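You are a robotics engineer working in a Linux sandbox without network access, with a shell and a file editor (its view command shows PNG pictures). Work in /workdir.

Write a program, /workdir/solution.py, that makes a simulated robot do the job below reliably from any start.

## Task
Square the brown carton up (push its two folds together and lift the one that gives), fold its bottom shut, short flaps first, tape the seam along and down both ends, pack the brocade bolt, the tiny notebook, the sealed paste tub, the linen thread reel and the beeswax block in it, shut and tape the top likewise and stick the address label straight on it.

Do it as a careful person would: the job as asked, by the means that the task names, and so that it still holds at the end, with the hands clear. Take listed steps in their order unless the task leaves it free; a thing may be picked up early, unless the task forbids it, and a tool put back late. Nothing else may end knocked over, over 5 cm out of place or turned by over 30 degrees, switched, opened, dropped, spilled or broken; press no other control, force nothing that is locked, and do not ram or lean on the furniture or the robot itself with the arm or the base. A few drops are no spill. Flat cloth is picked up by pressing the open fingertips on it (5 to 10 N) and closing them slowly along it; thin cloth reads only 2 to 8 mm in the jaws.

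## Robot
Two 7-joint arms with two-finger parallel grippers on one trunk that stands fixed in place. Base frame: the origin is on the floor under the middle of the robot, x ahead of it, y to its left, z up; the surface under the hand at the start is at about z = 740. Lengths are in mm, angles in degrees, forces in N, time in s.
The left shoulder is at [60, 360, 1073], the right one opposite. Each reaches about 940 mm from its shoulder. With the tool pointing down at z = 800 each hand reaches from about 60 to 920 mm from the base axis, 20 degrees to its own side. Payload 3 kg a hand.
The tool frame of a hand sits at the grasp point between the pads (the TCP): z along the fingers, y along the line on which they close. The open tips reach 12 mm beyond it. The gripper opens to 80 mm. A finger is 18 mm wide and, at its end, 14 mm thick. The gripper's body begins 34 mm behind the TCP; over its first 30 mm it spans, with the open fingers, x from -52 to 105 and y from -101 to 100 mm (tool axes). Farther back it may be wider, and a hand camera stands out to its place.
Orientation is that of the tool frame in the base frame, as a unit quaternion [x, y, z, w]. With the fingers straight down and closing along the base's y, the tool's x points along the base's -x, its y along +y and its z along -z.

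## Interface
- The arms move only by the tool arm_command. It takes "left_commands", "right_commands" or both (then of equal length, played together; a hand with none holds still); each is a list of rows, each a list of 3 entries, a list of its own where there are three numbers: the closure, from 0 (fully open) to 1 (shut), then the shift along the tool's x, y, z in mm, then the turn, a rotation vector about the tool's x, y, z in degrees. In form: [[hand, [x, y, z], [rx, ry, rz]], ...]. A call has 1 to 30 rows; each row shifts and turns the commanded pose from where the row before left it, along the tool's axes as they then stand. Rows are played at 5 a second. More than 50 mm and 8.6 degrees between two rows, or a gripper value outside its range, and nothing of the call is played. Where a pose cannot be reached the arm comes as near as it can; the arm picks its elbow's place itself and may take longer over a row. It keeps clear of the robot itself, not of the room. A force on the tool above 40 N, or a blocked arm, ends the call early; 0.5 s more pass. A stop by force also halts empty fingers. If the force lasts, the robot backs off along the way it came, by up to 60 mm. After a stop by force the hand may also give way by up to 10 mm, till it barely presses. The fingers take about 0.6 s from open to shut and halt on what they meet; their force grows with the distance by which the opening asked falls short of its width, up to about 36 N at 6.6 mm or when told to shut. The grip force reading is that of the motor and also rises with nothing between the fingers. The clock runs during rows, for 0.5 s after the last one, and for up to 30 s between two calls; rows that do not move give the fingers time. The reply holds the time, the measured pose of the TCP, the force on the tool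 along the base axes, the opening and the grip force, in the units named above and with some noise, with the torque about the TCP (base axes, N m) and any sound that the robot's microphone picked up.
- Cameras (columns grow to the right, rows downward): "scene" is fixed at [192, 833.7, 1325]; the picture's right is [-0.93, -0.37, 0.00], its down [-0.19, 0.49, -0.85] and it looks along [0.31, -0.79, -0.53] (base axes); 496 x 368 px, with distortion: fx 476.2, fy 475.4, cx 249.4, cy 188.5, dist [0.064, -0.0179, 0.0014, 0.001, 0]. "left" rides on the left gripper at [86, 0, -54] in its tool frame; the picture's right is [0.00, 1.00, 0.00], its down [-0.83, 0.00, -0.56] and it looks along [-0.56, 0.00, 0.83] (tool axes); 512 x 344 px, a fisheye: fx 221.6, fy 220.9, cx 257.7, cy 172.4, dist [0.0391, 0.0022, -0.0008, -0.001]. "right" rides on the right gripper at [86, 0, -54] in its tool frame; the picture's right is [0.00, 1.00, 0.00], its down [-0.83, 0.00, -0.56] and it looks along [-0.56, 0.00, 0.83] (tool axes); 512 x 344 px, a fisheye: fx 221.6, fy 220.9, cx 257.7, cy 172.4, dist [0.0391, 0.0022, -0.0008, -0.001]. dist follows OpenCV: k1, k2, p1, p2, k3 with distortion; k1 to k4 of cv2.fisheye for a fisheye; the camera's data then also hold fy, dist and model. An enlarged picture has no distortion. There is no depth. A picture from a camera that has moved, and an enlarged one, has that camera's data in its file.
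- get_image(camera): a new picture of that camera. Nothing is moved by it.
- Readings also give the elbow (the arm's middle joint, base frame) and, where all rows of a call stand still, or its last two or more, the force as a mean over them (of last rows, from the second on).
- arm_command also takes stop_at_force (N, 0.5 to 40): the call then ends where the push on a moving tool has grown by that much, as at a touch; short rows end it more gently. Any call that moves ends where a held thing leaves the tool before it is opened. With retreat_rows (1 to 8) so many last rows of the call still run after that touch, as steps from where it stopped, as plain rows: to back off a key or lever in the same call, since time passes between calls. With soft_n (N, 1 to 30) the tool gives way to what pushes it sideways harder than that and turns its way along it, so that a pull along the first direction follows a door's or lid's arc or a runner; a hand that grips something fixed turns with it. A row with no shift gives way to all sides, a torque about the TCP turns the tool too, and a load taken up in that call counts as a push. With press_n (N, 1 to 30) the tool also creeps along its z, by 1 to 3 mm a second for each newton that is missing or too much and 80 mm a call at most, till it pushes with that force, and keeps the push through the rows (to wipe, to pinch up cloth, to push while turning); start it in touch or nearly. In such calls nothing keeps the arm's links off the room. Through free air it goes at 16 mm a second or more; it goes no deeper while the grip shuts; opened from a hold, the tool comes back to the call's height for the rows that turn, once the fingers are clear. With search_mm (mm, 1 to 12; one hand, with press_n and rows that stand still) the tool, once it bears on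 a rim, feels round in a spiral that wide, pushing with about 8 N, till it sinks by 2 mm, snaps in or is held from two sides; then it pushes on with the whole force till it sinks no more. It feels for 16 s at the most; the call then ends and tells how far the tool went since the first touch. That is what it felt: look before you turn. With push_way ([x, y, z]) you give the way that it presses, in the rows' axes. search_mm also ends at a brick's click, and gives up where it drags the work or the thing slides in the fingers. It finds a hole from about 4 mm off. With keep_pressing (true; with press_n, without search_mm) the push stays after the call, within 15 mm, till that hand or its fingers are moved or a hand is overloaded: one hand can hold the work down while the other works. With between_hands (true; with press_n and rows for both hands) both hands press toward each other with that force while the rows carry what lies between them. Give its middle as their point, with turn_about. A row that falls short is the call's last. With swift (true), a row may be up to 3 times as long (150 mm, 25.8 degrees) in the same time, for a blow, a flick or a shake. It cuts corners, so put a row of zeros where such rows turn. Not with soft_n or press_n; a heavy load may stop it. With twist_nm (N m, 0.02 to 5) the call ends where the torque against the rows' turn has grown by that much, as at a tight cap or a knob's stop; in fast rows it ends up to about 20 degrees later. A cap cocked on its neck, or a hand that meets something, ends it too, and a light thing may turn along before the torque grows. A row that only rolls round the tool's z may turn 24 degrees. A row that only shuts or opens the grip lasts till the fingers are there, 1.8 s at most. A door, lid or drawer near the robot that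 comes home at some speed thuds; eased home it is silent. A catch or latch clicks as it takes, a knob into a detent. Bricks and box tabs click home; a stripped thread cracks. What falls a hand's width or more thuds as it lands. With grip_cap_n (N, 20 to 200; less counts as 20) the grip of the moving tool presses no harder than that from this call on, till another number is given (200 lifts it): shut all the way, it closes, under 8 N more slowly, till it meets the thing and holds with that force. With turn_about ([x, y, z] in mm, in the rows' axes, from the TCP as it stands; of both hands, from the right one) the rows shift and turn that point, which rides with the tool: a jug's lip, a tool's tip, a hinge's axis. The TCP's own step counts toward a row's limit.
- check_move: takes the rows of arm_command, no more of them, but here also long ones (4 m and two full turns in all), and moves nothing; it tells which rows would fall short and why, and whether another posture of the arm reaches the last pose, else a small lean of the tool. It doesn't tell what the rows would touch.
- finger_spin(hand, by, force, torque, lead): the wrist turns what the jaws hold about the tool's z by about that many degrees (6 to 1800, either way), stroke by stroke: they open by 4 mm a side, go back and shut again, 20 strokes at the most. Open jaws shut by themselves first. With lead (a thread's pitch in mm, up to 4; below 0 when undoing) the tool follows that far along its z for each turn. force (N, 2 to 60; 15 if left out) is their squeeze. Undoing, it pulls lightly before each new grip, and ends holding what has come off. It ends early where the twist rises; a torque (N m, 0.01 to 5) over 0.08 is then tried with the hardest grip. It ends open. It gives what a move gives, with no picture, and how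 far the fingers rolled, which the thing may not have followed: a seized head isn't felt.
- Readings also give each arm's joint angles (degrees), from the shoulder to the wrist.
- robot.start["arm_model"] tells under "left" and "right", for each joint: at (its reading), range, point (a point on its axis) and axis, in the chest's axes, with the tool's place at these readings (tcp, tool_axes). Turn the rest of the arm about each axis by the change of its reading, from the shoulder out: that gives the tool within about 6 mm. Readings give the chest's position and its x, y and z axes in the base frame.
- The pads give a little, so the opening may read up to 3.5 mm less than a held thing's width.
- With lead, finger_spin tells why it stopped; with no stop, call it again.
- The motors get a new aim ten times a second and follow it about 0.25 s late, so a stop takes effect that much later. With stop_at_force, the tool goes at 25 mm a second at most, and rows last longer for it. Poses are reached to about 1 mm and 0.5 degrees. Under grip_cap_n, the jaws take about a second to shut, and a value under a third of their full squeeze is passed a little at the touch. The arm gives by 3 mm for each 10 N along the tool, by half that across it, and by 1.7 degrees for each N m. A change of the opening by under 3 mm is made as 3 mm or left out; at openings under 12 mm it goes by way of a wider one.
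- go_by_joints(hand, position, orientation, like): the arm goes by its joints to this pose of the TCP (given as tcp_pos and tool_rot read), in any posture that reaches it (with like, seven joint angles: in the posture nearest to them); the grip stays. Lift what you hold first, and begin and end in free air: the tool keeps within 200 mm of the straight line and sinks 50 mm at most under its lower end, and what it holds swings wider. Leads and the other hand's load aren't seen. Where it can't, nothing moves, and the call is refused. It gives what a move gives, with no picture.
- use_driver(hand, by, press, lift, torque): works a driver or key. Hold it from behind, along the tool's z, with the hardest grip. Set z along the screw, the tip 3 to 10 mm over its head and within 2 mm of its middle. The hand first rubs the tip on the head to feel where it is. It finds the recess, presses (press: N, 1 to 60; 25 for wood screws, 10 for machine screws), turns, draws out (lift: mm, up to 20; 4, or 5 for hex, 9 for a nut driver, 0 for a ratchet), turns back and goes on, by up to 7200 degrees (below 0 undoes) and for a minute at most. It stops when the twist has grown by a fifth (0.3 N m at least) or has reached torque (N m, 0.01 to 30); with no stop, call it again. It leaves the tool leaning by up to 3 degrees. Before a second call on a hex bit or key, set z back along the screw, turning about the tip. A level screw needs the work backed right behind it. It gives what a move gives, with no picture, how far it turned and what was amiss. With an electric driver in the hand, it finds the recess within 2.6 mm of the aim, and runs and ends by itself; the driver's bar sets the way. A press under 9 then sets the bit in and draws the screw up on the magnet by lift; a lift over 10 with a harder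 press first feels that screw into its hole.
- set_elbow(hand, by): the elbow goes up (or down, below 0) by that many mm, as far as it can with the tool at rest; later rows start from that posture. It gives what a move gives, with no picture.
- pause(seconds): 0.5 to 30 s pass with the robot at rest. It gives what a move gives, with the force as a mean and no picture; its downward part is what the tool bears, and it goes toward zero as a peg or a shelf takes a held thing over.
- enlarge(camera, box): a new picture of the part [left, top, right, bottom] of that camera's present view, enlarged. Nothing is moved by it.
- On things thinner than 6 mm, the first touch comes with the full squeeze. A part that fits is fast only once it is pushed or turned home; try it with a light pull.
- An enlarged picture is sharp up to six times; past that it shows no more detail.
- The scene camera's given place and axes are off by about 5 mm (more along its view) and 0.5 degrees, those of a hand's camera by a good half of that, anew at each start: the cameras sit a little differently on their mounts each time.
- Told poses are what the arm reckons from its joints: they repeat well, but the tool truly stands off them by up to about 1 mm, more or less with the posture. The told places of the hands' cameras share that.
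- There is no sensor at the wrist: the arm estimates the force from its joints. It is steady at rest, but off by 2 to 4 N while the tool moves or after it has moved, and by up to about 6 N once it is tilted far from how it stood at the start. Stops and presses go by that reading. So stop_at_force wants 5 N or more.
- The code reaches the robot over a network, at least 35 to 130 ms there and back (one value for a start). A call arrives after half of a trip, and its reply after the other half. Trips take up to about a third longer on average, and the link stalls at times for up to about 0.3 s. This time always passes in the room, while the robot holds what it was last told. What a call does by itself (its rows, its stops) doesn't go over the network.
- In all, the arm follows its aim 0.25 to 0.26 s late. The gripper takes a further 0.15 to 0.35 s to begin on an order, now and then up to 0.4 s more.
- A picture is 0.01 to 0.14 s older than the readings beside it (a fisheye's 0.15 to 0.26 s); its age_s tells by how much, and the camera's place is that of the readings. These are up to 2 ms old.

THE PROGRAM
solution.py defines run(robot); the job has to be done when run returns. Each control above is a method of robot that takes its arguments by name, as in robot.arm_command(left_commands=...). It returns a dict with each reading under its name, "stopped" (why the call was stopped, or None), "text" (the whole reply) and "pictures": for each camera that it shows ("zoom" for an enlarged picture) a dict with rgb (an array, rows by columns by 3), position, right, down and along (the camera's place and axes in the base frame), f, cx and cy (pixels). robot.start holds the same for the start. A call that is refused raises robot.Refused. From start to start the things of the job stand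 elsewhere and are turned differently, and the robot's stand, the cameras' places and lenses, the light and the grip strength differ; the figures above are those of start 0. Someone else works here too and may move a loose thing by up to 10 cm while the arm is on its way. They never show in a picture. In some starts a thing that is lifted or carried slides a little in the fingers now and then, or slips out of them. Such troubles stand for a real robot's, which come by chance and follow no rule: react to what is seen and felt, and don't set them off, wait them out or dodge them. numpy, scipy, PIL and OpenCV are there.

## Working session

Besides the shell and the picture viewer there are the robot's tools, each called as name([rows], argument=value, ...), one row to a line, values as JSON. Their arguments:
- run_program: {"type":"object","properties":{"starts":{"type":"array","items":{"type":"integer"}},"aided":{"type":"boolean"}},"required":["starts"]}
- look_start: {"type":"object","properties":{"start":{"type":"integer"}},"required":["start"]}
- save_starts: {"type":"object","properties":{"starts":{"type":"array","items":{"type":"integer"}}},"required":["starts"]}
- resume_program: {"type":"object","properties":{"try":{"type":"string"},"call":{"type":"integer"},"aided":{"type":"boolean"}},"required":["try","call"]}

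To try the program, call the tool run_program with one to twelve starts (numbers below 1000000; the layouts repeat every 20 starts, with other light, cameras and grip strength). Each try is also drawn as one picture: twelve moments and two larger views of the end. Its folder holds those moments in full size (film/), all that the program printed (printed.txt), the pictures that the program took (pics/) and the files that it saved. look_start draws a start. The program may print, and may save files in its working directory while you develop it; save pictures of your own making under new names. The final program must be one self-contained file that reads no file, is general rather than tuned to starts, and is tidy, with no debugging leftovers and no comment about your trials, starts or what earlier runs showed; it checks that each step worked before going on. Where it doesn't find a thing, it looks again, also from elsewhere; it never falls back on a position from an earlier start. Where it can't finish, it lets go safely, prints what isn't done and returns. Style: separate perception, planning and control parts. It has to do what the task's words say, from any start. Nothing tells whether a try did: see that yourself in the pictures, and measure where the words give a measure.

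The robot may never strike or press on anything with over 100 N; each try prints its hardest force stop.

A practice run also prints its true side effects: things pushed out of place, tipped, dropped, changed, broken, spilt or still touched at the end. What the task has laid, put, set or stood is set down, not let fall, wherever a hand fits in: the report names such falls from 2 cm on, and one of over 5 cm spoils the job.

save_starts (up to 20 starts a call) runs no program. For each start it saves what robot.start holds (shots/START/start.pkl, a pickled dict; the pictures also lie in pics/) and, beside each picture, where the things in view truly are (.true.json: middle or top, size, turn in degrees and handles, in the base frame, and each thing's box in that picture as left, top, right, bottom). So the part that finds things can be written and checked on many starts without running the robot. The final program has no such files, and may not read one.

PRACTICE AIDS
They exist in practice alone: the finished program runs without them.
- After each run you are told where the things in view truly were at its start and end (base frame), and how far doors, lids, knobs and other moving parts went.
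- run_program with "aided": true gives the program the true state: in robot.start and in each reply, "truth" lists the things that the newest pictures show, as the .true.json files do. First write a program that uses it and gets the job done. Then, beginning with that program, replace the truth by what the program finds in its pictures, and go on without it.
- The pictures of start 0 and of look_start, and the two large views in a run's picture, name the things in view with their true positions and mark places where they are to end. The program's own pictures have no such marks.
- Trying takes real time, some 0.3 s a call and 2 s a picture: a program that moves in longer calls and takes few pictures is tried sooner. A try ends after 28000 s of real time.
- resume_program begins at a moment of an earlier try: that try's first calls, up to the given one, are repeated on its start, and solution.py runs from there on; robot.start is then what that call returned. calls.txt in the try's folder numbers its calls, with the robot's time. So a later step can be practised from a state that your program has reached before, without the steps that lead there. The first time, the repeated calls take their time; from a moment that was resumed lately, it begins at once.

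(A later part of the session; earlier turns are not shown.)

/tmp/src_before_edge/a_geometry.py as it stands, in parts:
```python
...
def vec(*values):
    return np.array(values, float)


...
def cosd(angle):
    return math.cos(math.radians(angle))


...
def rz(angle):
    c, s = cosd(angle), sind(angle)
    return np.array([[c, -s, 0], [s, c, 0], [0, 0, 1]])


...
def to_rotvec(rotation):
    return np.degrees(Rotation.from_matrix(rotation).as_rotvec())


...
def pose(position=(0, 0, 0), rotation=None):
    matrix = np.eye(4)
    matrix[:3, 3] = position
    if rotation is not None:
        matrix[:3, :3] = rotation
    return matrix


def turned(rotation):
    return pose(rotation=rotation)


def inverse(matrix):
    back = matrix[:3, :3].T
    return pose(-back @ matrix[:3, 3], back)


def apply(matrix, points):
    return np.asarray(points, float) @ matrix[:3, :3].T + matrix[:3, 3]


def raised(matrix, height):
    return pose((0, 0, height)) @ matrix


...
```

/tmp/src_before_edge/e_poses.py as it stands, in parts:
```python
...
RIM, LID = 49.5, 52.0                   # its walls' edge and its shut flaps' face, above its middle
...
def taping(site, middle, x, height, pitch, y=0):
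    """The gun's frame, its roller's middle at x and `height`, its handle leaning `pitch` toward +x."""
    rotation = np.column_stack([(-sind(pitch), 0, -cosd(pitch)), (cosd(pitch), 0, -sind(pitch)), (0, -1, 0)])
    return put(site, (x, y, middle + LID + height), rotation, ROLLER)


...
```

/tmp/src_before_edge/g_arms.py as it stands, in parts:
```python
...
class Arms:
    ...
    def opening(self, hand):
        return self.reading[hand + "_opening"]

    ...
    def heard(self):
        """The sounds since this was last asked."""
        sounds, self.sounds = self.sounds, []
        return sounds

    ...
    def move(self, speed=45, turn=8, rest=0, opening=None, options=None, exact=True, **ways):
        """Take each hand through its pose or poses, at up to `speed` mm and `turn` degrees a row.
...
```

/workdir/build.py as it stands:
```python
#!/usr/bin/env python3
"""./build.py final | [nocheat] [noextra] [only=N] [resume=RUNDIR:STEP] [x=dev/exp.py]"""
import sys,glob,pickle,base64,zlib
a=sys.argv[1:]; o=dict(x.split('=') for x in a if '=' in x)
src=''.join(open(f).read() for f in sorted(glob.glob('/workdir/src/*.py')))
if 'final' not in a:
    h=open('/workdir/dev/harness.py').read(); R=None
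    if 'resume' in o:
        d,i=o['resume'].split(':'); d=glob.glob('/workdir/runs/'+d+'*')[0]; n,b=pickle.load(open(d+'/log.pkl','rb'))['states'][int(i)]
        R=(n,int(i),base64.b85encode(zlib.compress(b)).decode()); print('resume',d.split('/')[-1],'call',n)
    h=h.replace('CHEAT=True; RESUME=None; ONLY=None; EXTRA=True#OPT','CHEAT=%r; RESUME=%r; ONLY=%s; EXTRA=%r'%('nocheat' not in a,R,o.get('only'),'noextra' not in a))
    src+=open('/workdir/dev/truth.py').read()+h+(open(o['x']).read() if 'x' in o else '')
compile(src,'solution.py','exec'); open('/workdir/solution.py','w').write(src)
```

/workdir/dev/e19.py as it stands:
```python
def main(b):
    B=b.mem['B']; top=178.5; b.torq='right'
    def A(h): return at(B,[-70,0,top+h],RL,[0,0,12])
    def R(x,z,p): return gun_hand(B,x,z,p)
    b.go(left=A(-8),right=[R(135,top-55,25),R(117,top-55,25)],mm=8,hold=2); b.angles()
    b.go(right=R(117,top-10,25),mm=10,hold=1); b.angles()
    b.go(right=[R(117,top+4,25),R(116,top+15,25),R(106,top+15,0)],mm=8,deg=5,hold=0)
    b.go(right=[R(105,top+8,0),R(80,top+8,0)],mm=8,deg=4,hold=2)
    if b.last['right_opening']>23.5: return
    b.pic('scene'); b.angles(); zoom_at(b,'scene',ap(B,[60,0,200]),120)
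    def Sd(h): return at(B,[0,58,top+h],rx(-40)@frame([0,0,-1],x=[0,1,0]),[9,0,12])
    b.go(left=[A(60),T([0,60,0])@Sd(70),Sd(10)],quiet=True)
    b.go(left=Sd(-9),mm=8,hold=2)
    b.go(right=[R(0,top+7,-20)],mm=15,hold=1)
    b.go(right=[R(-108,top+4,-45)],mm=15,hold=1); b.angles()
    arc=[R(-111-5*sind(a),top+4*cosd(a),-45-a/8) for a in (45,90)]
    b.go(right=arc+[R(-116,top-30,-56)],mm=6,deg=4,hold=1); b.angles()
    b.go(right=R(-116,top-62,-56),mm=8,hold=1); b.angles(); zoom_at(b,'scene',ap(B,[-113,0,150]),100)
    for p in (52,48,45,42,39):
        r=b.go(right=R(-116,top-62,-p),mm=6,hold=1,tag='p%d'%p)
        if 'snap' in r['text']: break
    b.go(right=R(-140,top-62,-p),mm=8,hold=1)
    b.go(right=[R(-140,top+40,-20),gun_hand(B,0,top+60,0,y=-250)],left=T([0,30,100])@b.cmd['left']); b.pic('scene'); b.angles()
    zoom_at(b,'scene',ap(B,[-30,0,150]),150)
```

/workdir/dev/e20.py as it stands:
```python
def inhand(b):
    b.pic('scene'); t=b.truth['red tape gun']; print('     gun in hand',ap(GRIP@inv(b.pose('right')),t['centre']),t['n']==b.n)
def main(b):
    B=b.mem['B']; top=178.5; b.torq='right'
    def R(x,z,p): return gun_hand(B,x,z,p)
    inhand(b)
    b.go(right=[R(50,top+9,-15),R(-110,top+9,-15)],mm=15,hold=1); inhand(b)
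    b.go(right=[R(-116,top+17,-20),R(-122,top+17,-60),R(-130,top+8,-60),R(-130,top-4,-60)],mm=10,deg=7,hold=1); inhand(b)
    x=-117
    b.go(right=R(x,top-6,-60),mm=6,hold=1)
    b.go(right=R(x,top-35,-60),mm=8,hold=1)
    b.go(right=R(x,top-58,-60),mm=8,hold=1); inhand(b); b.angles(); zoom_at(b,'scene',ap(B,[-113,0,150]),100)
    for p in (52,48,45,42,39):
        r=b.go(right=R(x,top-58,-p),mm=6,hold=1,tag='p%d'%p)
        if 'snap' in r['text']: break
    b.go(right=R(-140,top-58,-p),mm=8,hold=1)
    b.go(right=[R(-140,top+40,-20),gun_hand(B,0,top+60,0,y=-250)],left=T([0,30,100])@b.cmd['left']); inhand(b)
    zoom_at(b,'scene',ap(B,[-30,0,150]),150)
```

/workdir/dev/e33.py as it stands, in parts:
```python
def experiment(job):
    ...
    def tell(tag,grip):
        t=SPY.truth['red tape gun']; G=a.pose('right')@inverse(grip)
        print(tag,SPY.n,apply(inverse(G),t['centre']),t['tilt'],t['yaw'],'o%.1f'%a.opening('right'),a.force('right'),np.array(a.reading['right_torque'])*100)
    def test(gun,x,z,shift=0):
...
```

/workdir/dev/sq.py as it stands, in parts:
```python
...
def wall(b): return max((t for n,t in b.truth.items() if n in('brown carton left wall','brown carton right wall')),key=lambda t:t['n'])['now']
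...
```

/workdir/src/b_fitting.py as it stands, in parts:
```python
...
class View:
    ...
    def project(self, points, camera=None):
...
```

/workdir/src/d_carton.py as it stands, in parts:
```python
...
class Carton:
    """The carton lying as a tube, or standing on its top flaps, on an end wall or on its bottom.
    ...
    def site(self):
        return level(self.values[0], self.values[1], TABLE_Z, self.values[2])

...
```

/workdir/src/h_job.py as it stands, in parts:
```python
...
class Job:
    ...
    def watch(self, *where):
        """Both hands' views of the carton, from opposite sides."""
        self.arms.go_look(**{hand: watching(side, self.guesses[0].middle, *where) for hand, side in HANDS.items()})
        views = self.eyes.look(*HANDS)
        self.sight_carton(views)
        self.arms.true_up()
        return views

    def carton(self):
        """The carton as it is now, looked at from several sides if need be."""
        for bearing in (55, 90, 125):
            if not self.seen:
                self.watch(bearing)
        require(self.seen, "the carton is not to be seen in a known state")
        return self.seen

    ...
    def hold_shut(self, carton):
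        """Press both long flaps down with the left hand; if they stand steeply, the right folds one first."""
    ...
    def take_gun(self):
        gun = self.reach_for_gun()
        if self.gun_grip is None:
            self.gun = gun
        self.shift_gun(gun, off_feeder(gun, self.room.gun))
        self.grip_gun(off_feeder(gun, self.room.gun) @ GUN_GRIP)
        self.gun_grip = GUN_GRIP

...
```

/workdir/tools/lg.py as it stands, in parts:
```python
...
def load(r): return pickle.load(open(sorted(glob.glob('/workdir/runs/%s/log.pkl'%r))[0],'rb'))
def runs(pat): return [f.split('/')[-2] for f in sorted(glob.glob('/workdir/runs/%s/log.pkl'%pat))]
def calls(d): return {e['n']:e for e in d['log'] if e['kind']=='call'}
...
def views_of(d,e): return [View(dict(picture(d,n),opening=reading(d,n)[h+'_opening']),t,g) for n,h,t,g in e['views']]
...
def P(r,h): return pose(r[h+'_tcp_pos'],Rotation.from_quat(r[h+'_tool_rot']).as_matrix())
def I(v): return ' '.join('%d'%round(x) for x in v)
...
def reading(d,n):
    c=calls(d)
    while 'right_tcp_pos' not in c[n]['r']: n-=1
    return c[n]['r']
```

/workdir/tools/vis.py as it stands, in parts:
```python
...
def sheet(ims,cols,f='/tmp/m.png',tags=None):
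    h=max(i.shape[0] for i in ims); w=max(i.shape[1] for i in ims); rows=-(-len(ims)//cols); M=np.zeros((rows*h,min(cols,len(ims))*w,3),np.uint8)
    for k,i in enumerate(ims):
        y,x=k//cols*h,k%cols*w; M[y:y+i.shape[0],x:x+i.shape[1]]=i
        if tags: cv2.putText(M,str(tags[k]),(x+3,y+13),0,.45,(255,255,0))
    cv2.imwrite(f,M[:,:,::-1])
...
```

```bash
cd /workdir; cat > /tmp/t6.py <<'EOF'
exec(open('/workdir/tools/lg.py').read())
d=load('056_start14')
o=''
for e in d['log']:
    if e['kind']=='call' and 'right' in e.get('aim',{}) and 60<e['n']<226:
        o+=' #%d(%s)'%(e['n'],' '.join('%.1f'%x for x in P(e['r'],'right')[:3,3]-e['aim']['right'][:3,3]))
print(o)
for r in runs('056_*'):
    d=load(r); L=[e for e in d['log'] if e['kind']=='call']; print(r)
    for i,e in enumerate(d['log']):
        if e['kind']=='handle' and reading(d,e['n'])['right_opening']<30:
            n=e['n']; c=calls(d); base=c[n+1]['r']; o='  #%d'%n
            for k in range(n+2,n+14):
                if k in c and 'right' in c[k].get('aim',{}):
                    x=c[k]['r']; dF=vec(*x['right_force'])-base['right_force']
                    o+=' [%d %.0f %.0f %.1f%s]'%(k-n,dF[0],dF[2],x['right_torque'][1]-base['right_torque'][1],''.join(w[0] for l in c[k]['heard'] if l.startswith('heard') for w in l[6:].replace(',',' ').split()))
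            print(o)
EOF
python3 /tmp/t6.py
```

```text
 #61(0.6 0.4 0.2) #64(0.5 0.6 0.6) #69(0.4 1.1 0.6) #71(0.4 0.8 0.8) #73(0.2 1.2 1.2) #74(1.0 0.6 0.9) #75(0.8 0.7 1.2) #76(0.4 0.5 0.7) #77(0.8 0.7 0.3) #78(0.5 0.8 0.8) #79(0.6 0.5 0.3) #80(0.3 0.9 0.5) #82(-0.4 1.2 1.0) #83(1.6 0.5 1.3) #84(1.0 0.8 1.5) #85(-0.4 0.6 0.3) #86(0.1 1.9 4.9) #89(0.4 1.0 3.6) #90(-0.0 0.0 0.4) #91(-1.1 1.0 0.1) #92(-0.4 0.7 0.1) #93(-0.3 0.4 0.8) #94(-0.1 0.4 0.4) #95(-0.6 0.1 1.0) #96(0.5 0.4 1.0) #97(0.4 0.1 0.7) #99(2.1 0.7 1.2) #100(1.2 0.7 1.5) #101(1.9 0.7 1.5) #102(1.5 0.7 1.2) #103(1.5 0.6 1.1) #104(1.6 0.9 1.3) #105(1.7 1.0 1.4) #106(1.5 0.5 1.0) #107(0.8 0.2 1.2) #112(1.2 0.7 0.4) #113(1.6 0.7 1.0) #114(1.9 -4.0 1.1) #115(2.8 -4.1 0.1) #116(2.1 -4.5 1.5) #117(0.9 0.7 1.2) #118(0.8 0.2 1.2) #121(1.1 1.0 1.0) #122(1.4 1.0 0.8) #123(2.1 -4.1 1.4) #124(3.1 -4.3 1.0) #125(3.6 -4.7 0.5) #126(0.8 1.4 1.3) #127(1.2 0.7 1.1) #130(1.2 1.8 1.1) #131(2.3 -0.1 3.3) #133(1.1 1.2 1.6) #134(0.7 0.5 0.8) #193(0.8 0.8 1.2) #194(3.9 1.4 1.3) #196(0.8 0.6 1.2) #197(0.6 0.5 1.5) #201(1.6 1.5 0.7) #202(1.4 1.2 1.1) #203(1.4 0.8 5.6) #205(1.9 1.6 1.0) #206(0.8 1.5 1.0) #209(1.5 1.8 1.6) #210(1.4 2.0 4.0) #214(0.7 1.8 2.2) #215(1.3 1.7 1.7) #216(1.8 1.9 2.6) #218(1.6 1.8 2.1) #220(2.0 1.6 2.1) #221(2.3 2.5 2.6) #222(2.0 2.1 2.8) #223(1.7 2.2 2.0) #224(1.7 2.0 2.8) #225(1.7 2.5 1.9)
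056_start1
  #82 [2 6 -1 -0.8] [3 5 -1 -0.5r] [4 1 -0 0.1] [5 2 10 0.3r] [8 2 8 0.1rrr] [9 -1 0 0.2] [10 -6 1 1.0r] [11 -5 1 0.8r] [12 -5 -2 0.8] [13 -5 -2 0.9]
  #232 [2 8 -2 -0.7r] [3 4 -2 -0.5sr] [4 -0 -2 0.2] [5 2 6 0.4r] [8 1 1 0.1rrr] [9 0 -0 0.2] [10 -9 1 1.1r] [11 -5 1 0.9rsr] [12 -7 -1 1.1] [13 -6 -2 0.9s]
056_start12
  #82 [2 7 0 -0.8] [3 6 -1 -0.8r] [4 1 -0 0.0] [5 3 10 0.3r] [8 1 9 -0.2rrr] [9 0 1 0.2] [10 -6 1 0.8r] [11 -4 2 0.8r] [12 -3 0 0.8] [13 -3 1 0.6]
  #229 [2 8 1 -0.8r] [3 7 0 -0.6sr] [4 2 -1 0.1r] [5 3 7 0.1r] [8 2 10 -0.2rrr] [9 2 1 0.3] [10 -6 1 1.0r] [11 -4 1 0.7rsr] [12 -2 -0 0.7r] [13 -3 -0 0.7]
056_start14
  #81 [2 6 -1 -0.6] [3 4 -0 -0.4] [4 0 -0 0.1] [5 2 11 0.2r] [8 3 9 -0.3rrr] [9 1 1 0.2] [10 -3 1 0.7r] [11 -4 1 0.7] [12 -1 0 0.5] [13 -0 -0 0.4]
  #228 [2 3 0 -0.6r] [3 3 -1 -0.6] [4 -1 -1 -0.0] [5 -1 -2 -0.1] [8 1 -1 0.1rs] [10 -0 -3 0.1] [11 0 -1 0.3] [12 0 -1 0.1] [13 1 2 0.1]
  #269 [2 3 0 -0.6r] [3 2 -2 -0.3] [4 -1 -0 0.1] [5 1 -0 0.2sr] [8 -1 -1 0.1rs] [10 -0 -1 0.1] [11 -1 -2 0.5] [12 -0 -0 0.2] [13 -2 3 0.2]
  #311 [2 6 -0 -0.7r] [3 3 -1 -0.5sr] [4 0 -2 -0.0r] [5 1 5 -0.0r] [8 2 7 -0.2rrr] [9 1 -2 0.2] [10 -3 -1 0.6r] [11 -2 -2 0.5r] [12 -0 -2 0.4] [13 1 -1 0.2]
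056_start4
056_start7
  #81 [2 4 -2 -1.1] [3 4 -2 -0.7r] [4 -0 -2 0.1r] [5 2 10 0.3r] [8 0 8 -0.1rrr] [9 -0 -1 0.2] [10 -7 -1 1.0r] [11 -7 1 0.8r] [12 -5 -2 0.8] [13 -6 -0 0.9]
  #227 [2 6 -1 -0.9r] [3 5 -1 -0.8sr] [4 -0 -0 0.2] [5 2 7 0.3r] [8 0 7 -0.1rrr] [9 -1 -0 0.4] [10 -10 0 1.2r] [11 -7 0 1.1rsr] [12 -6 -0 0.9r] [13 -5 -1 1.1]
056_start9
```

```bash
cd /workdir; cat > /tmp/t7.py <<'EOF'
exec(open('/workdir/tools/lg.py').read())
def face(v,site,stance,sx,shear=90):
    # unrolled strip: far wall, top, near wall
    s,y=np.meshgrid(np.arange(-217,217,.75),np.arange(-50,50,.75),indexing='xy')
    top=stance+LID; x=np.clip(s,-113,113); z=top-(np.abs(s)-np.abs(x))
    p=apply(site,np.stack([x+y*cosd(shear)*0,y,z],-1)); im=cv2.remap(v.rgb,np.float32(v.project(p)),None,cv2.INTER_CUBIC)
    return im,s
ims=[];tags=[]
for r in runs('056_*'):
    d=load(r); step=None
    for e in d['log']:
        if e['kind']=='say' and e['text'].startswith('STEP'): step=e['text']
        if e['kind']=='carton' and 'tape' in step and len(e['views'])==2 and min(e['got']['values'][[4,6]])>60:
            vs=views_of(d,e); c=Carton(**e['got']); a,s=face(vs[0],c.site,c.stance,1); b,_=face(vs[1],c.site,c.stance,1)
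            im=np.where((s>0)[...,None],a,b); ims.append(np.clip(im*1.3,0,255).astype(np.uint8)); tags.append(r[9:]+' '+step[-6:]+' #%d'%e['n'])
sheet(ims,2,tags=tags)
EOF
python3 /tmp/t7.py
```

```text
(no output)
```

View /tmp/m.png

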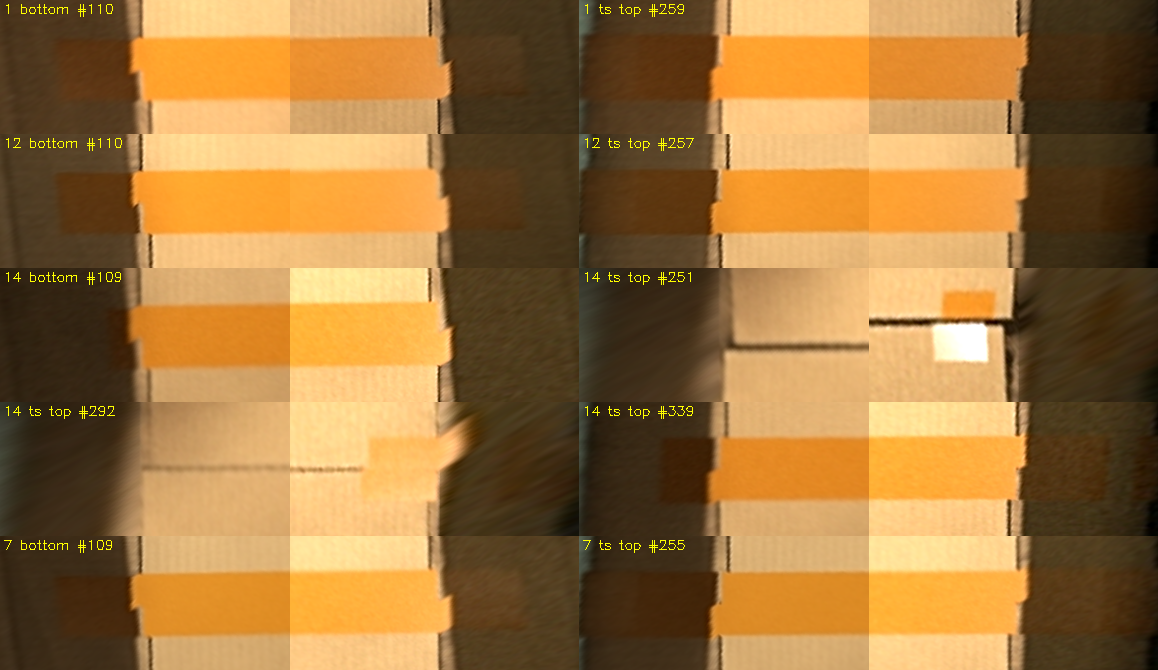

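```bash
cd /workdir; cat > /tmp/t6.py <<'EOF'
exec(open('/workdir/tools/lg.py').read())
for r in runs('056_*'):
    d=load(r); L=[e for e in d['log'] if e['kind']=='call']; print(r)
    for i,e in enumerate(d['log']):
        if e['kind']=='handle' and reading(d,e['n'])['right_opening']<30:
            n=e['n']; c=calls(d); o='  #%d g%.0f'%(n,c[n+1]['r']['right_grasp_force'])
            for b,ks in ((1,(2,3)),(9,(10,11))):
              base=c[n+b]['r']
              for k in ks:
                if n+k in c and 'right' in c[n+k].get('aim',{}):
                    x=c[n+k]['r']; dF=vec(*x['right_force'])-base['right_force']; E=inverse(c[n+k]['aim']['right'])@P(x,'right'); E0=inverse(c[n+b]['aim']['right'])@P(base,'right')
                    o+=' [F%.1f M%.2f o%+.2f rz%.2f]'%(dF[0],x['right_torque'][1]-base['right_torque'][1],x['right_opening']-base['right_opening'],to_rotvec(E[:3,:3])[2]-to_rotvec(E0[:3,:3])[2])
            print(o)
EOF
python3 /tmp/t6.py; cat tools/dry.py; ls shots | head -50 | tr '\n' ' '; ls shots/0 shots/0/pics
```

```text
056_start1
  #82 g32 [F6.0 M-0.77 o+0.40 rz-1.58] [F5.0 M-0.50 o+0.40 rz-1.53] [F-5.6 M0.79 o+0.20 rz1.34] [F-4.7 M0.50 o+0.40 rz0.90]
  #232 g32 [F7.6 M-0.72 o+0.40 rz-1.64] [F4.4 M-0.52 o+0.40 rz-1.28] [F-9.4 M0.89 o+0.90 rz1.69] [F-5.4 M0.73 o+1.10 rz1.27]
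056_start12
  #82 g33 [F7.0 M-0.76 o+0.00 rz-1.71] [F5.9 M-0.76 o+0.30 rz-1.50] [F-5.8 M0.56 o+0.30 rz1.41] [F-4.0 M0.53 o+0.30 rz1.10]
  #229 g33 [F8.1 M-0.81 o+0.30 rz-1.83] [F7.4 M-0.65 o+0.60 rz-1.54] [F-7.3 M0.73 o+0.30 rz1.35] [F-5.3 M0.41 o+0.60 rz1.08]
056_start14
  #81 g23 [F5.5 M-0.62 o+0.60 rz-1.24] [F4.2 M-0.44 o+0.60 rz-1.06] [F-4.1 M0.45 o+0.90 rz0.77] [F-5.6 M0.44 o+1.20 rz0.67]
"""kinematic dry run of the control code with faked perception"""
import sys,pickle,glob,traceback
exec(''.join(open(f).read() for f in sorted(glob.glob('/workdir/src/*.py'))))
n=sys.argv[1] if len(sys.argv)>1 else '100'
d=pickle.load(open('/workdir/runs/051_start%s/views.pkl'%n,'rb')); tr=d['truth']
class Fake:
    class Refused(Exception): pass
    def __init__(s):
        s.start=d['start']; s.P={h:pose(s.start[h+'_tcp_pos'],Rotation.from_quat(s.start[h+'_tool_rot']).as_matrix()) for h in HANDS}; s.o=dict.fromkeys(HANDS,80.); s.t=0; s.n=0; s.np=0; s.k={h:[v['pic'] for v in d['log'] if v['hand']==h] for h in HANDS}; s.trace=[]
    def rep(s,**k):
        s.n+=1; r=dict(text='heard: rip',stopped=None,clock=s.t,**k)
        for h in HANDS: r.update({h+'_tcp_pos':s.P[h][:3,3],h+'_tool_rot':Rotation.from_matrix(s.P[h][:3,:3]).as_quat(),h+'_force':[0,0,15.],h+'_torque':[0,0,0.],h+'_opening':s.o[h],h+'_grasp_force':0,h+'_joint angles':[0]*7})
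        return r
    def arm_command(s,left_commands=None,right_commands=None,**k):
        if left_commands and right_commands: assert len(left_commands)==len(right_commands)
        for h,rows in (('left',left_commands),('right',right_commands)):
            for c,p,w in rows or []:
                assert 0<=c<=1 and norm(p)<=50 and norm(w)<=8.6 and len(rows)<=30,(c,p,w)
                s.P[h]=s.P[h]@pose(p,from_rotvec(w)); s.o[h]=80*(1-c)
        s.t+=.2*len(left_commands or right_commands)+.6; return s.rep()
    def pause(s,seconds): s.t+=seconds; return s.rep()
    def check_move(s,**k): return dict(s.rep(),text='every row is in reach')
    def get_image(s,camera): s.np+=1; L=s.k[camera]; return s.rep(pictures={camera:L.pop(0) if len(L)>1 else L[0]})
    def __getattr__(s,name): return lambda **k: s.rep()
def require(c,m): pass
def follow_carton(v,g,h=(),**k): return Carton(g[0].stance,g[0].values),Fit(None,1,200)
def tframe(t,dy=0): return level(*t['centre'],t['yaw']+dy)
find_good=lambda v,g,*a,**k: tframe(tr[g.name],0 if g is WAX else 90)
find_gun=lambda *a,**k: tframe(tr['red tape gun'])
find_label=lambda v,near,*a,**k: near
follow_handle=lambda v,g: g
r=Fake(); job=Job(r)
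for name,step in job.steps():
    step(); print('%-28s t=%.0f calls %d pics %d'%(name,r.t,r.n,r.np),{h:round(b) for h,b in job.arms.bearing.items()})
print(job.site[:2,3],yaw_of(job.site))
0 1 10 11 12 13 14 15 16 17 18 19 2 3 4 5 6 7 8 9 shots/0:
pics
start.pkl

shots/0/pics:
000_left.json
000_left.png
000_left.true.json
000_right.json
000_right.png
000_right.true.json
000_scene.json
000_scene.png
000_scene.true.jsonTraceback (most recent call last):
  File "/tmp/t6.py", line 11, in <module>
    x=c[n+k]['r']; dF=vec(*x['right_force'])-base['right_force']; E=inverse(c[n+k]['aim']['right'])@P(x,'right'); E0=inverse(c[n+b]['aim']['right'])@P(base,'right')
                                             ~~~~^^^^^^^^^^^^^^^
KeyError: 'right_force'
```

```bash
cd /workdir; cat > /tmp/t6.py <<'EOF'
exec(open('/workdir/tools/lg.py').read())
def E(e): return inverse(e['aim']['right'])@P(e['r'],'right')
for r in runs('056_*4')+runs('056_*7'):
    d=load(r); print(r)
    for i,e in enumerate(d['log']):
        if e['kind']=='handle' and reading(d,e['n'])['right_opening']<30:
            n=e['n']; c=calls(d); o='  #%d g%.0f'%(n,c[n+1]['r']['right_grasp_force'])
            for k in range(1,15):
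                x=c.get(n+k)
                if x and 'right' in x.get('aim',{}):
                    o+=' [%d o%.1f rz%.2f z%.1f %s]'%(k,x['r']['right_opening'],to_rotvec(E(x)[:3,:3])[2],P(x['r'],'right')[2,3]-x['aim']['right'][2,3],''.join(w[0] for l in x['heard'] if l.startswith('heard') for w in l[6:].replace(',',' ').split()))
            print(o)
EOF
python3 /tmp/t6.py
```

```text
056_start14
  #81 g23 [1 o22.0 rz0.07 z1.0 ] [2 o22.6 rz-1.17 z1.3 ] [3 o22.6 rz-0.99 z1.5 ] [4 o22.0 rz0.06 z0.3 ] [5 o22.0 rz0.06 z4.9 r] [8 o22.0 rz-0.81 z3.6 rrr] [9 o22.0 rz-0.00 z0.4 ] [10 o22.9 rz0.77 z0.1 r] [11 o23.2 rz0.67 z0.1 ] [12 o23.2 rz-0.03 z0.8 ] [13 o23.2 rz-0.29 z0.4 ] [14 o23.2 rz-0.07 z1.0 s]
  #228 g23 [1 o22.0 rz-0.11 z2.8 ] [2 o22.3 rz-1.09 z2.6 r] [3 o22.3 rz-0.92 z2.4 ] [4 o22.0 rz0.23 z2.4 ] [5 o22.0 rz-0.00 z2.6 ] [8 o22.0 rz0.30 z2.6 rs] [10 o22.0 rz-0.06 z2.7 ] [11 o22.0 rz-0.04 z3.0 ] [12 o22.0 rz-0.16 z3.0 ] [13 o44.1 rz-0.16 z2.7 ] [14 o44.1 rz-0.16 z2.5 ]
  #269 g23 [1 o22.0 rz0.09 z2.4 ] [2 o22.3 rz-1.01 z2.5 r] [3 o22.6 rz-0.82 z2.9 ] [4 o22.0 rz0.06 z2.1 ] [5 o22.0 rz0.11 z2.5 sr] [8 o22.0 rz0.03 z1.9 rs] [10 o22.0 rz0.03 z2.3 ] [11 o22.0 rz-0.21 z2.3 ] [12 o22.0 rz-0.22 z2.9 ] [13 o44.1 rz-0.19 z2.4 ] [14 o44.1 rz-0.18 z2.1 ]
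  #311 g23 [1 o22.0 rz-0.01 z0.6 ] [2 o22.6 rz-1.00 z1.6 r] [3 o22.6 rz-0.66 z0.7 sr] [4 o22.0 rz0.09 z0.0 r] [5 o22.0 rz0.10 z3.4 r] [8 o22.0 rz-0.45 z2.6 rrr] [9 o22.0 rz0.04 z0.9 ] [10 o22.6 rz1.05 z-0.1 r] [11 o22.9 rz0.81 z0.8 r] [12 o22.9 rz0.11 z0.5 ] [13 o22.9 rz-0.20 z0.9 ] [14 o22.9 rz0.09 z1.3 s]
056_start4
056_start7
  #81 g37 [1 o22.0 rz-0.11 z-0.8 ] [2 o22.0 rz-1.80 z0.3 ] [3 o22.0 rz-1.64 z0.0 r] [4 o22.0 rz-0.00 z-0.3 r] [5 o22.0 rz-0.06 z3.9 r] [8 o22.0 rz-0.47 z3.0 rrr] [9 o22.0 rz0.10 z-0.0 ] [10 o22.0 rz1.51 z-1.0 r] [11 o22.0 rz1.18 z-0.0 r] [12 o22.0 rz1.18 z-0.9 ] [13 o22.0 rz1.21 z-0.4 ] [14 o22.0 rz0.98 z-1.1 s]
  #227 g37 [1 o22.0 rz0.07 z0.6 ] [2 o22.4 rz-1.82 z1.8 r] [3 o22.4 rz-1.64 z1.2 sr] [4 o22.0 rz0.06 z0.3 ] [5 o22.0 rz0.17 z3.7 r] [8 o22.0 rz-0.46 z2.6 rrr] [9 o22.0 rz-0.16 z0.6 ] [10 o22.0 rz1.61 z-0.3 r] [11 o22.0 rz1.51 z0.8 rsr] [12 o22.0 rz1.33 z-0.1 r] [13 o22.0 rz1.17 z-0.4 ] [14 o22.0 rz1.34 z0.0 s]
```

```bash
cd /workdir
cat > dev/x1.py <<'EOF'
def experiment(job):
    arms=job.arms; carton=job.carton(); site,middle=carton.site,carton.stance
    print(carton.values); job.hold_shut(carton); job.take_gun()
    def gun(x,h,p,yaw=0,y=0): return taping(site@turned(rz(yaw)),middle,x,h,p,y)@job.gun_grip
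    def tw(): return to_rotvec((inverse(arms.aim['right'])@arms.pose('right'))[:3,:3])[2]
    arms.move(rest=1,right=[raised(arms.aim['right'],200),gun(130,100,20,0,-200),gun(155,25,25)])
    for pitch,yaw,pens in ((25,0,(6,9,12)),(25,-3.5,(6,9,12)),(25,3.5,(6,9)),(35,0,(4,6,9,12)),(18,0,(9,12))):
        for pen in pens:
            arms.move(right=gun(135,-60,pitch,yaw)); arms.heard(); b=tw()
            arms.move(speed=8,rest=1,right=gun(125-pen,-52,pitch,yaw)); o='p%d y%.0f pen%d: %.2f %s'%(pitch,yaw,pen,tw()-b,arms.heard())
            arms.move(speed=8,rest=1,right=gun(125-pen,-22,pitch,yaw)); o+=' %.2f %s o%.1f'%(tw()-b,arms.heard(),arms.opening('right'))
            arms.move(speed=8,right=gun(135,-22,pitch,yaw)); print(o,arms.heard(),'o%.1f'%arms.opening('right'))
EOF
./build.py resume=056_start14:5 x=dev/x1.py; grep -n "def gun\|p=\|pitch" dev/e20.py | head
```

```text
resume 056_start14 call 63
4:    B=b.mem['B']; top=178.5; b.torq='right'
```

resume_program(try="056_start14", call=63, aided=true)

```text
start 14: the program ran to its end; ended at 284 s after 73 calls; force stops 0; side effects: kit gun is still touched; kit carton back bottom is still touched; kit carton front bottom is still touched; picture: runs/057_start14/film.png
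truly, at the start (base frame, mm): brown carton middle [612.0, 36.0, 742.0], turned -122.0 degrees; brocade bolt middle [586.0, 439.0, 758.0], turned -9.0 degrees; brown carton inside top [575.0, 60.0, 818.0], turned -122.0 degrees; tiny notebook middle [688.0, 465.0, 755.0], turned -15.0 degrees; sealed paste tub middle [667.0, 362.0, 765.0], turned -11.0 degrees; linen thread reel middle [651.0, 258.0, 765.0], turned -11.0 degrees; beeswax block middle [563.0, 301.0, 756.0], turned -3.0 degrees; address label middle [632.0, -477.0, 821.0], turned -87.0 degrees; brown carton back top flap middle [607.0, -138.0, 751.0], turned to 0.0 degrees (shut 90.0, open 0.0); brown carton left bottom flap middle [559.0, 111.0, 748.0], turned to 0.0 degrees (shut 90.0, open 0.0); red tape gun middle [634.0, -323.0, 775.0], turned 3.0 degrees; goods board middle [617.0, 367.0, 743.0], turned -11.0 degrees; brown carton front bottom flap middle [537.0, 83.0, 742.0], turned to 0.0 degrees (shut 90.0, open 0.0); brown carton back wall middle [532.0, -91.0, 751.0], turned to 178.0 degrees (shut 90.0, open 0.0); brown carton front top flap middle [687.0, -12.0, 742.0], turned to 0.0 degrees (shut 90.0, open 0.0); brown carton left wall middle [631.0, 65.0, 748.0], turned to 2.0 degrees (shut 90.0, open 0.0)
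truly, at the end (base frame, mm): brocade bolt middle [589.0, 449.0, 758.0], turned -9.0 degrees; brown carton inside top [541.0, -8.0, 911.0], turned -1.0 degrees; tiny notebook middle [691.0, 474.0, 755.0], turned -15.0 degrees; sealed paste tub middle [671.0, 371.0, 765.0], turned -11.0 degrees; linen thread reel middle [655.0, 268.0, 765.0], turned -11.0 degrees; beeswax block middle [567.0, 311.0, 756.0], turned -3.0 degrees; address label middle [632.0, -477.0, 821.0], turned -87.0 degrees; brown carton left bottom flap middle [470.0, -8.0, 912.0], turned to 91.3 degrees (shut 90.0, open 0.0); brown carton left wall middle [432.0, -5.0, 866.0], turned to 87.4 degrees (shut 90.0, open 0.0); red tape gun middle [763.0, -7.0, 994.0], turned 179.0 degrees; brown carton front bottom flap middle [540.0, -46.0, 917.0], turned to 90.3 degrees (shut 90.0, open 0.0); brown carton back bottom flap middle [548.0, 31.0, 917.0], turned to 90.4 degrees (shut 90.0, open 0.0); brown carton back wall middle [549.0, 69.0, 866.0], turned to 92.6 degrees (shut 90.0, open 0.0); brown carton left top flap middle [432.0, -5.0, 782.0], turned to 0.0 degrees (shut 90.0, open 0.0); brown carton front top flap middle [539.0, -84.0, 778.0], turned to 1.5 degrees (shut 90.0, open 0.0); brown carton back top flap middle [549.0, 69.0, 778.0], turned to 0.3 degrees (shut 90.0, open 0.0)
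truly, parts that move: brown carton back top flap turns from 90 (shut) to 0 (open) degrees: 0 at the start, -0.1 to 0.9 on the way, 0.3 at the end; brown carton left bottom flap turns from 90 (shut) to 0 (open) degrees: 0 at the start, 0 to 154 on the way, 91.3 at the end; brown carton front bottom flap turns from 90 (shut) to 0 (open) degrees: 0 at the start, -0.2 to 90.3 on the way, 90.3 at the end; brown carton back wall turns from 90 (shut) to 0 (open) degrees: 178 at the start, 48.5 to 178 on the way, 92.6 at the end; brown carton front top flap turns from 90 (shut) to 0 (open) degrees: 0 at the start, 0 to 1.6 on the way, 1.5 at the end; brown carton left wall turns from 90 (shut) to 0 (open) degrees: 2 at the start, 2 to 131.5 on the way, 87.4 at the end; brown carton back bottom flap turns from 90 (shut) to 0 (open) degrees: 0 at the start, 0 to 90.4 on the way, 90.4 at the end; brown carton right bottom flap turns from 90 (shut) to 0 (open) degrees: -0 at the start, -0 to 154.5 on the way, 91.7 at the end
[544.2  -5.3  -1.5  87.8  51.5  91.7  51.5  91.3]
p25 y0 pen6: -1.17 [] -1.06 [] o22.3 [] o22.0
p25 y0 pen9: -1.17 [] -0.95 ['rip'] o22.6 [] o22.0
p25 y0 pen12: -1.13 [] -1.01 ['rip'] o23.2 [] o22.0
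p25 y-4 pen6: -1.23 [] -1.13 ['rip'] o22.6 [] o22.0
p25 y-4 pen9: -0.99 [] -0.83 ['rip'] o22.9 [] o22.0
p25 y-4 pen12: -1.28 [] -0.99 ['rip'] o23.5 [] o22.0
p25 y4 pen6: -1.28 [] -1.17 ['rip'] o22.9 [] o22.0
p25 y4 pen9: -1.21 [] -1.05 [] o23.5 [] o22.0
p35 y0 pen4: -1.23 [] -0.91 [] o23.2 [] o22.0
p35 y0 pen6: -1.13 [] -0.84 [] o23.5 [] o22.0
p35 y0 pen9: -1.20 [] -0.91 [] o24.1 [] o22.0
p35 y0 pen12: -1.20 [] -1.13 [] o24.6 [] o22.3
p18 y0 pen9: -1.68 [] -1.51 [] o23.2 [] o22.0
p18 y0 pen12: -1.17 [] -0.99 [] o23.5 [] o22.0
clock 284 real 260
```

```bash
cd /workdir; ls runs/057_start14 runs/057_start14/film; cat > /tmp/t8.py <<'EOF'
exec(open('/workdir/tools/lg.py').read())
d=load('057_start14')
for e in d['log']:
    if e['kind']=='call' and e['n']>76 and e['n']%4==0:
        T={t['name']:t for t in e['truth']}
        print(e['n'],list(T)[:3] if not T else [(k[-9:],I(t['centre']),t['yaw'],t.get('tilt')) for k,t in T.items() if k in('red tape gun','brown carton','brown carton right wall')])
EOF
python3 /tmp/t8.py | head -30
```

```text
runs/057_start14:
calls.txt
film
film.png
log.pkl
pics
printed.txt
solution.py

runs/057_start14/film:
00_0s.png
01_24s.png
02_52s.png
03_71s.png
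04_92s.png
05_114s.png
06_128s.png
07_153s.png
08_181s.png
09_216s.png
10_255s.png
11_284s.png
80 [('wn carton', '539 -85 866', -1.0, 90), (' tape gun', '805 -9 1052', 178.0, 90)]
84 [('wn carton', '539 -85 866', -1.0, 90), (' tape gun', '784 -9 1004', 178.0, 90)]
88 [('wn carton', '539 -85 866', -1.0, 90), (' tape gun', '783 -9 1003', 178.0, 90)]
92 [('wn carton', '539 -85 866', -1.0, 90), (' tape gun', '783 -9 1001', 178.0, 90)]
96 [('wn carton', '539 -85 866', -1.0, 90), (' tape gun', '781 -23 1001', 175.0, 90)]
100 [('wn carton', '539 -85 866', -1.0, 90), (' tape gun', '780 -23 999', 175.0, 90)]
104 [('wn carton', '539 -85 866', -1.0, 90), (' tape gun', '780 -23 997', 175.0, 90)]
108 [('wn carton', '539 -85 866', -1.0, 90), (' tape gun', '779 6 996', -179.0, 90)]
112 [('wn carton', '539 -85 866', -1.0, 90), (' tape gun', '779 6 994', -178.0, 90)]
116 [('wn carton', '539 -85 866', -1.0, 90), (' tape gun', '794 -8 974', 178.0, 90)]
120 [('wn carton', '539 -85 866', -1.0, 90), (' tape gun', '793 -9 973', 179.0, 90)]
124 [('wn carton', '539 -85 866', -1.0, 90), (' tape gun', '792 -9 970', 179.0, 90)]
128 [('wn carton', '539 -85 866', -1.0, 90), (' tape gun', '791 -9 968', 179.0, 90)]
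132 [('wn carton', '539 -85 866', -1.0, 90), (' tape gun', '763 -8 996', 179.0, 90)]
136 [('wn carton', '539 -85 866', -1.0, 90), (' tape gun', '763 -7 994', 179.0, 90)]
```

View /workdir/runs/057_start14/film.png

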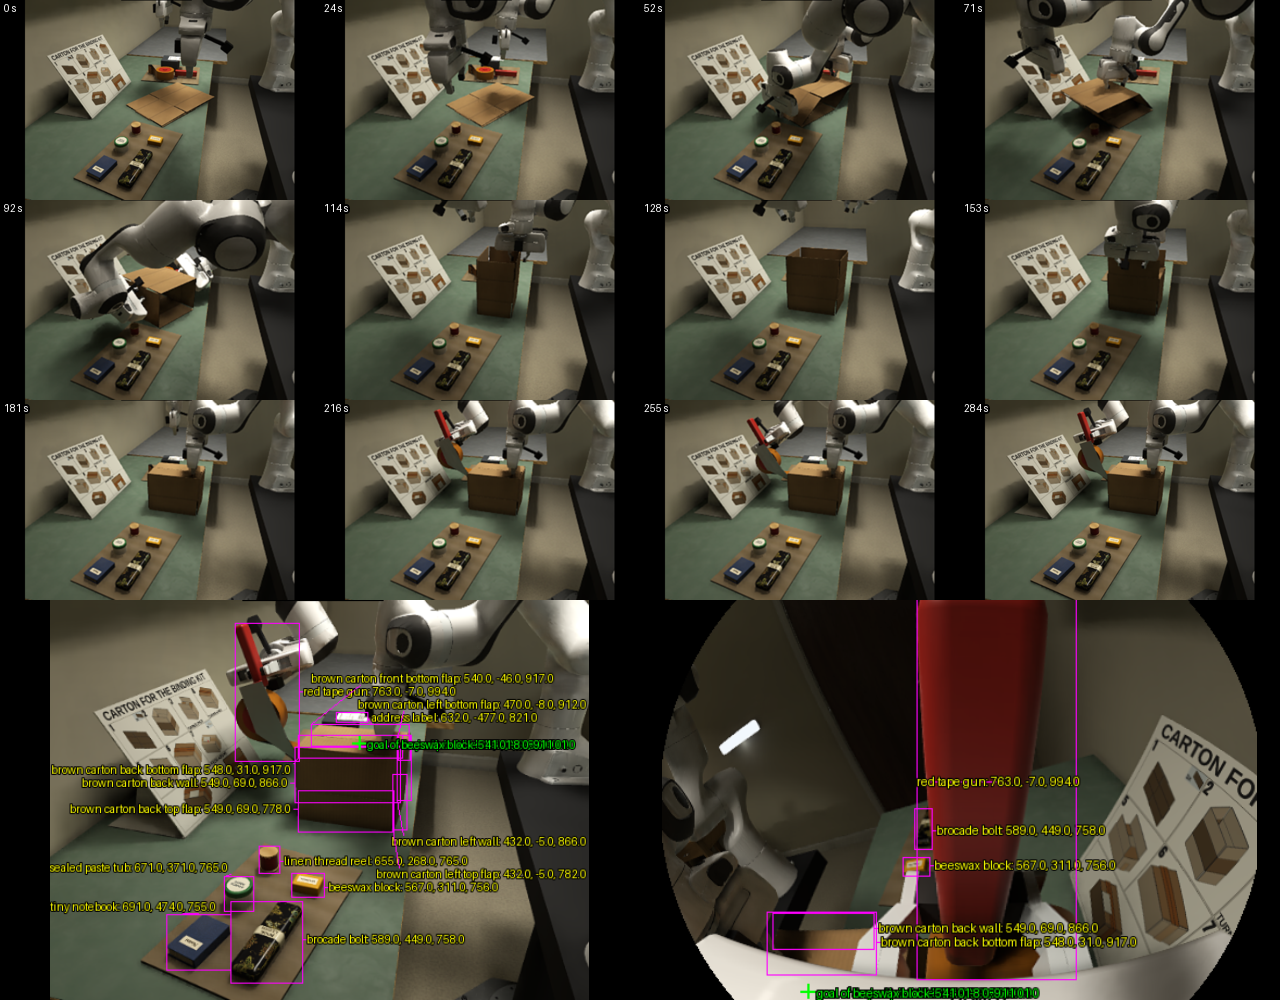

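```bash
cd /workdir
python3 - <<'EOF'
exec(open('/workdir/tools/lg.py').read())
for r,a,b in (('056_start1',78,101),('056_start12',227,243)):
    d=load(r); c=calls(d); print(r)
    for n in range(a,b):
        e=c[n]
        if 'right' in e.get('aim',{}) and n%2==0: print(' ',n,I(e['r']['right_tcp_pos']),'q',I(e['r']['right_joint angles']))
s=pickle.load(open('shots/0/start.pkl','rb')); print([ (j['range']) for j in s['arm_model']['right']['joints']] if 'joints' in s['arm_model']['right'] else s['arm_model']['right'])
EOF
cat dev/kin.py
```

```text
056_start1
  78 601 -287 773 q -12 33 18 125 -23 25 24
  80 788 -30 1105 q -12 47 36 76 76 62 86
  84 764 16 1006 q -9 54 37 79 78 58 75
  86 680 22 1109 q -17 33 44 100 88 57 51
  90 419 38 1106 q -23 -17 54 147 124 76 27
  92 290 47 1027 q -15 -30 67 165 147 84 -21
  94 308 46 992 q -31 -18 77 162 142 84 -24
  96 330 44 1009 q -30 -18 73 160 138 83 -12
  98 559 -221 1192 q -39 -5 29 129 88 97 55
  100 602 -287 800 q -18 30 24 126 -25 29 25
056_start12
  228 677 60 1014 q 35 41 -19 93 109 86 74
  230 656 58 921 q 34 48 -17 94 111 88 66
  232 641 57 980 q 35 39 -17 100 109 86 66
  234 533 48 1030 q 41 19 -18 124 109 82 38
  238 158 17 956 q 123 -23 -74 174 135 66 -67
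  240 170 18 902 q 160 -25 -116 168 128 72 -73
  242 199 20 929 q 141 -28 -101 167 125 63 -56
{'at': [16.41, -2.27, 4.41, 127.53, 0.19, 54.74, 20.66], 'range': [[-164.0, 164.0], [-99.0, 99.0], [-164.0, 164.0], [6.0, 174.0], [-164.0, 164.0], [-33.0, 179.0], [-209.0, 119.0]], 'point': [[60.0, -360.0, 0.0], [60.0, -360.0, 0.0], [48.0, -363.5, 315.8], [125.0, -334.2, 319.0], [462.8, -206.3, 164.6], [462.8, -206.3, 164.6], [545.1, -175.2, 57.6]], 'axis': [[0.0, 0.0, 1.0], [-0.2825, 0.9593, 0.0], [-0.038, -0.0112, 0.9992], [-0.3555, 0.9347, -0.003], [0.7637, 0.2886, -0.5774], [-0.3537, 0.9354, -0.0004], [-0.0001, -0.0005, -1.0]], 'slides': [False, False, False, False, False, False, False], 'tcp': [545.1, -175.3, -42.4], 'tool_axes': [[-1.0, -0.0009, 0.0001], [-0.0009, 1.0, -0.0005], [-0.0001, -0.0005, -1.0]]}

class Arm:
    def __init__(s,start,h):
        m=start['arm_model'][h]; C=T(start['chest position'],np.array(start['chest axes']).T)
        s.q0=np.array(m['at']); s.lo,s.hi=np.array(m['range']).T
        s.p=ap(C,m['point']); s.a=np.array(m['axis'])@C[:3,:3].T; s.a/=np.linalg.norm(s.a,axis=1)[:,None]
        R=Rot.from_matrix(np.array(m['tool_axes']).T).as_matrix()
        s.T0=C@T(m['tcp'],R)
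        s.K=np.array([[[0,-a[2],a[1]],[a[2],0,-a[0]],[-a[1],a[0],0]] for a in s.a]); s.K2=s.K@s.K
    def fk(s,q):
        d=np.radians(q-s.q0); Rs=np.eye(3)+np.sin(d)[:,None,None]*s.K+(1-np.cos(d))[:,None,None]*s.K2
        R=np.eye(3); t=np.zeros(3); P=np.zeros((7,3)); A=np.zeros((7,3))
        for i in range(7):
            P[i]=R@s.p[i]+t; A[i]=R@s.a[i]; t=t+R@(s.p[i]-Rs[i]@s.p[i]); R=R@Rs[i]
        return T(t,R)@s.T0,P,A
    def ik(s,G,q,it=25,pull=.05):
        q=np.array(q,float); mid=(s.lo+s.hi)/2; half=(s.hi-s.lo)/2
        for k in range(it):
            M,P,A=s.fk(q)
            e=np.concatenate([(G[:3,3]-M[:3,3])/300,Rot.from_matrix(G[:3,:3]@M[:3,:3].T).as_rotvec()])
            if k>3 and np.abs(e).max()<1e-3: break
            J=np.vstack([np.cross(A,M[:3,3]-P).T/300,A.T])
            x=(q-mid)/half; w=1/(1+ (np.abs(x)/.9)**12*3)
            Jw=J*w; Ji=(Jw.T@np.linalg.inv(Jw@Jw.T+1e-4*np.eye(6)))*w[:,None]
            n=-pull*x**5*(k<3)*3; dq=Ji@(e-J@n)+n
            q=np.clip(q+np.degrees(dq/max(1,np.abs(dq).max()/.25)),s.lo,s.hi)
        M,P,A=s.fk(q)
        return q,np.linalg.norm(G[:3,3]-M[:3,3])+5*np.linalg.norm(rvec(G[:3,:3]@M[:3,:3].T))
    def follow(s,q,way):
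        """worst error and least margin to the joint limits along poses"""
        A=s.fk(np.array(q,float))[0]; err=0; mar=(999,0)
        for B in way:
            n=nsteps(A,B,50,10)
            for i in range(1,n+1):
                q,e=s.ik(lerp(A,B,i/n),q); err=max(err,e); m=np.minimum(q-s.lo,s.hi-q); mar=min(mar,(m.min(),int(m.argmin())+1))
            A=B
        return q,err,mar
```

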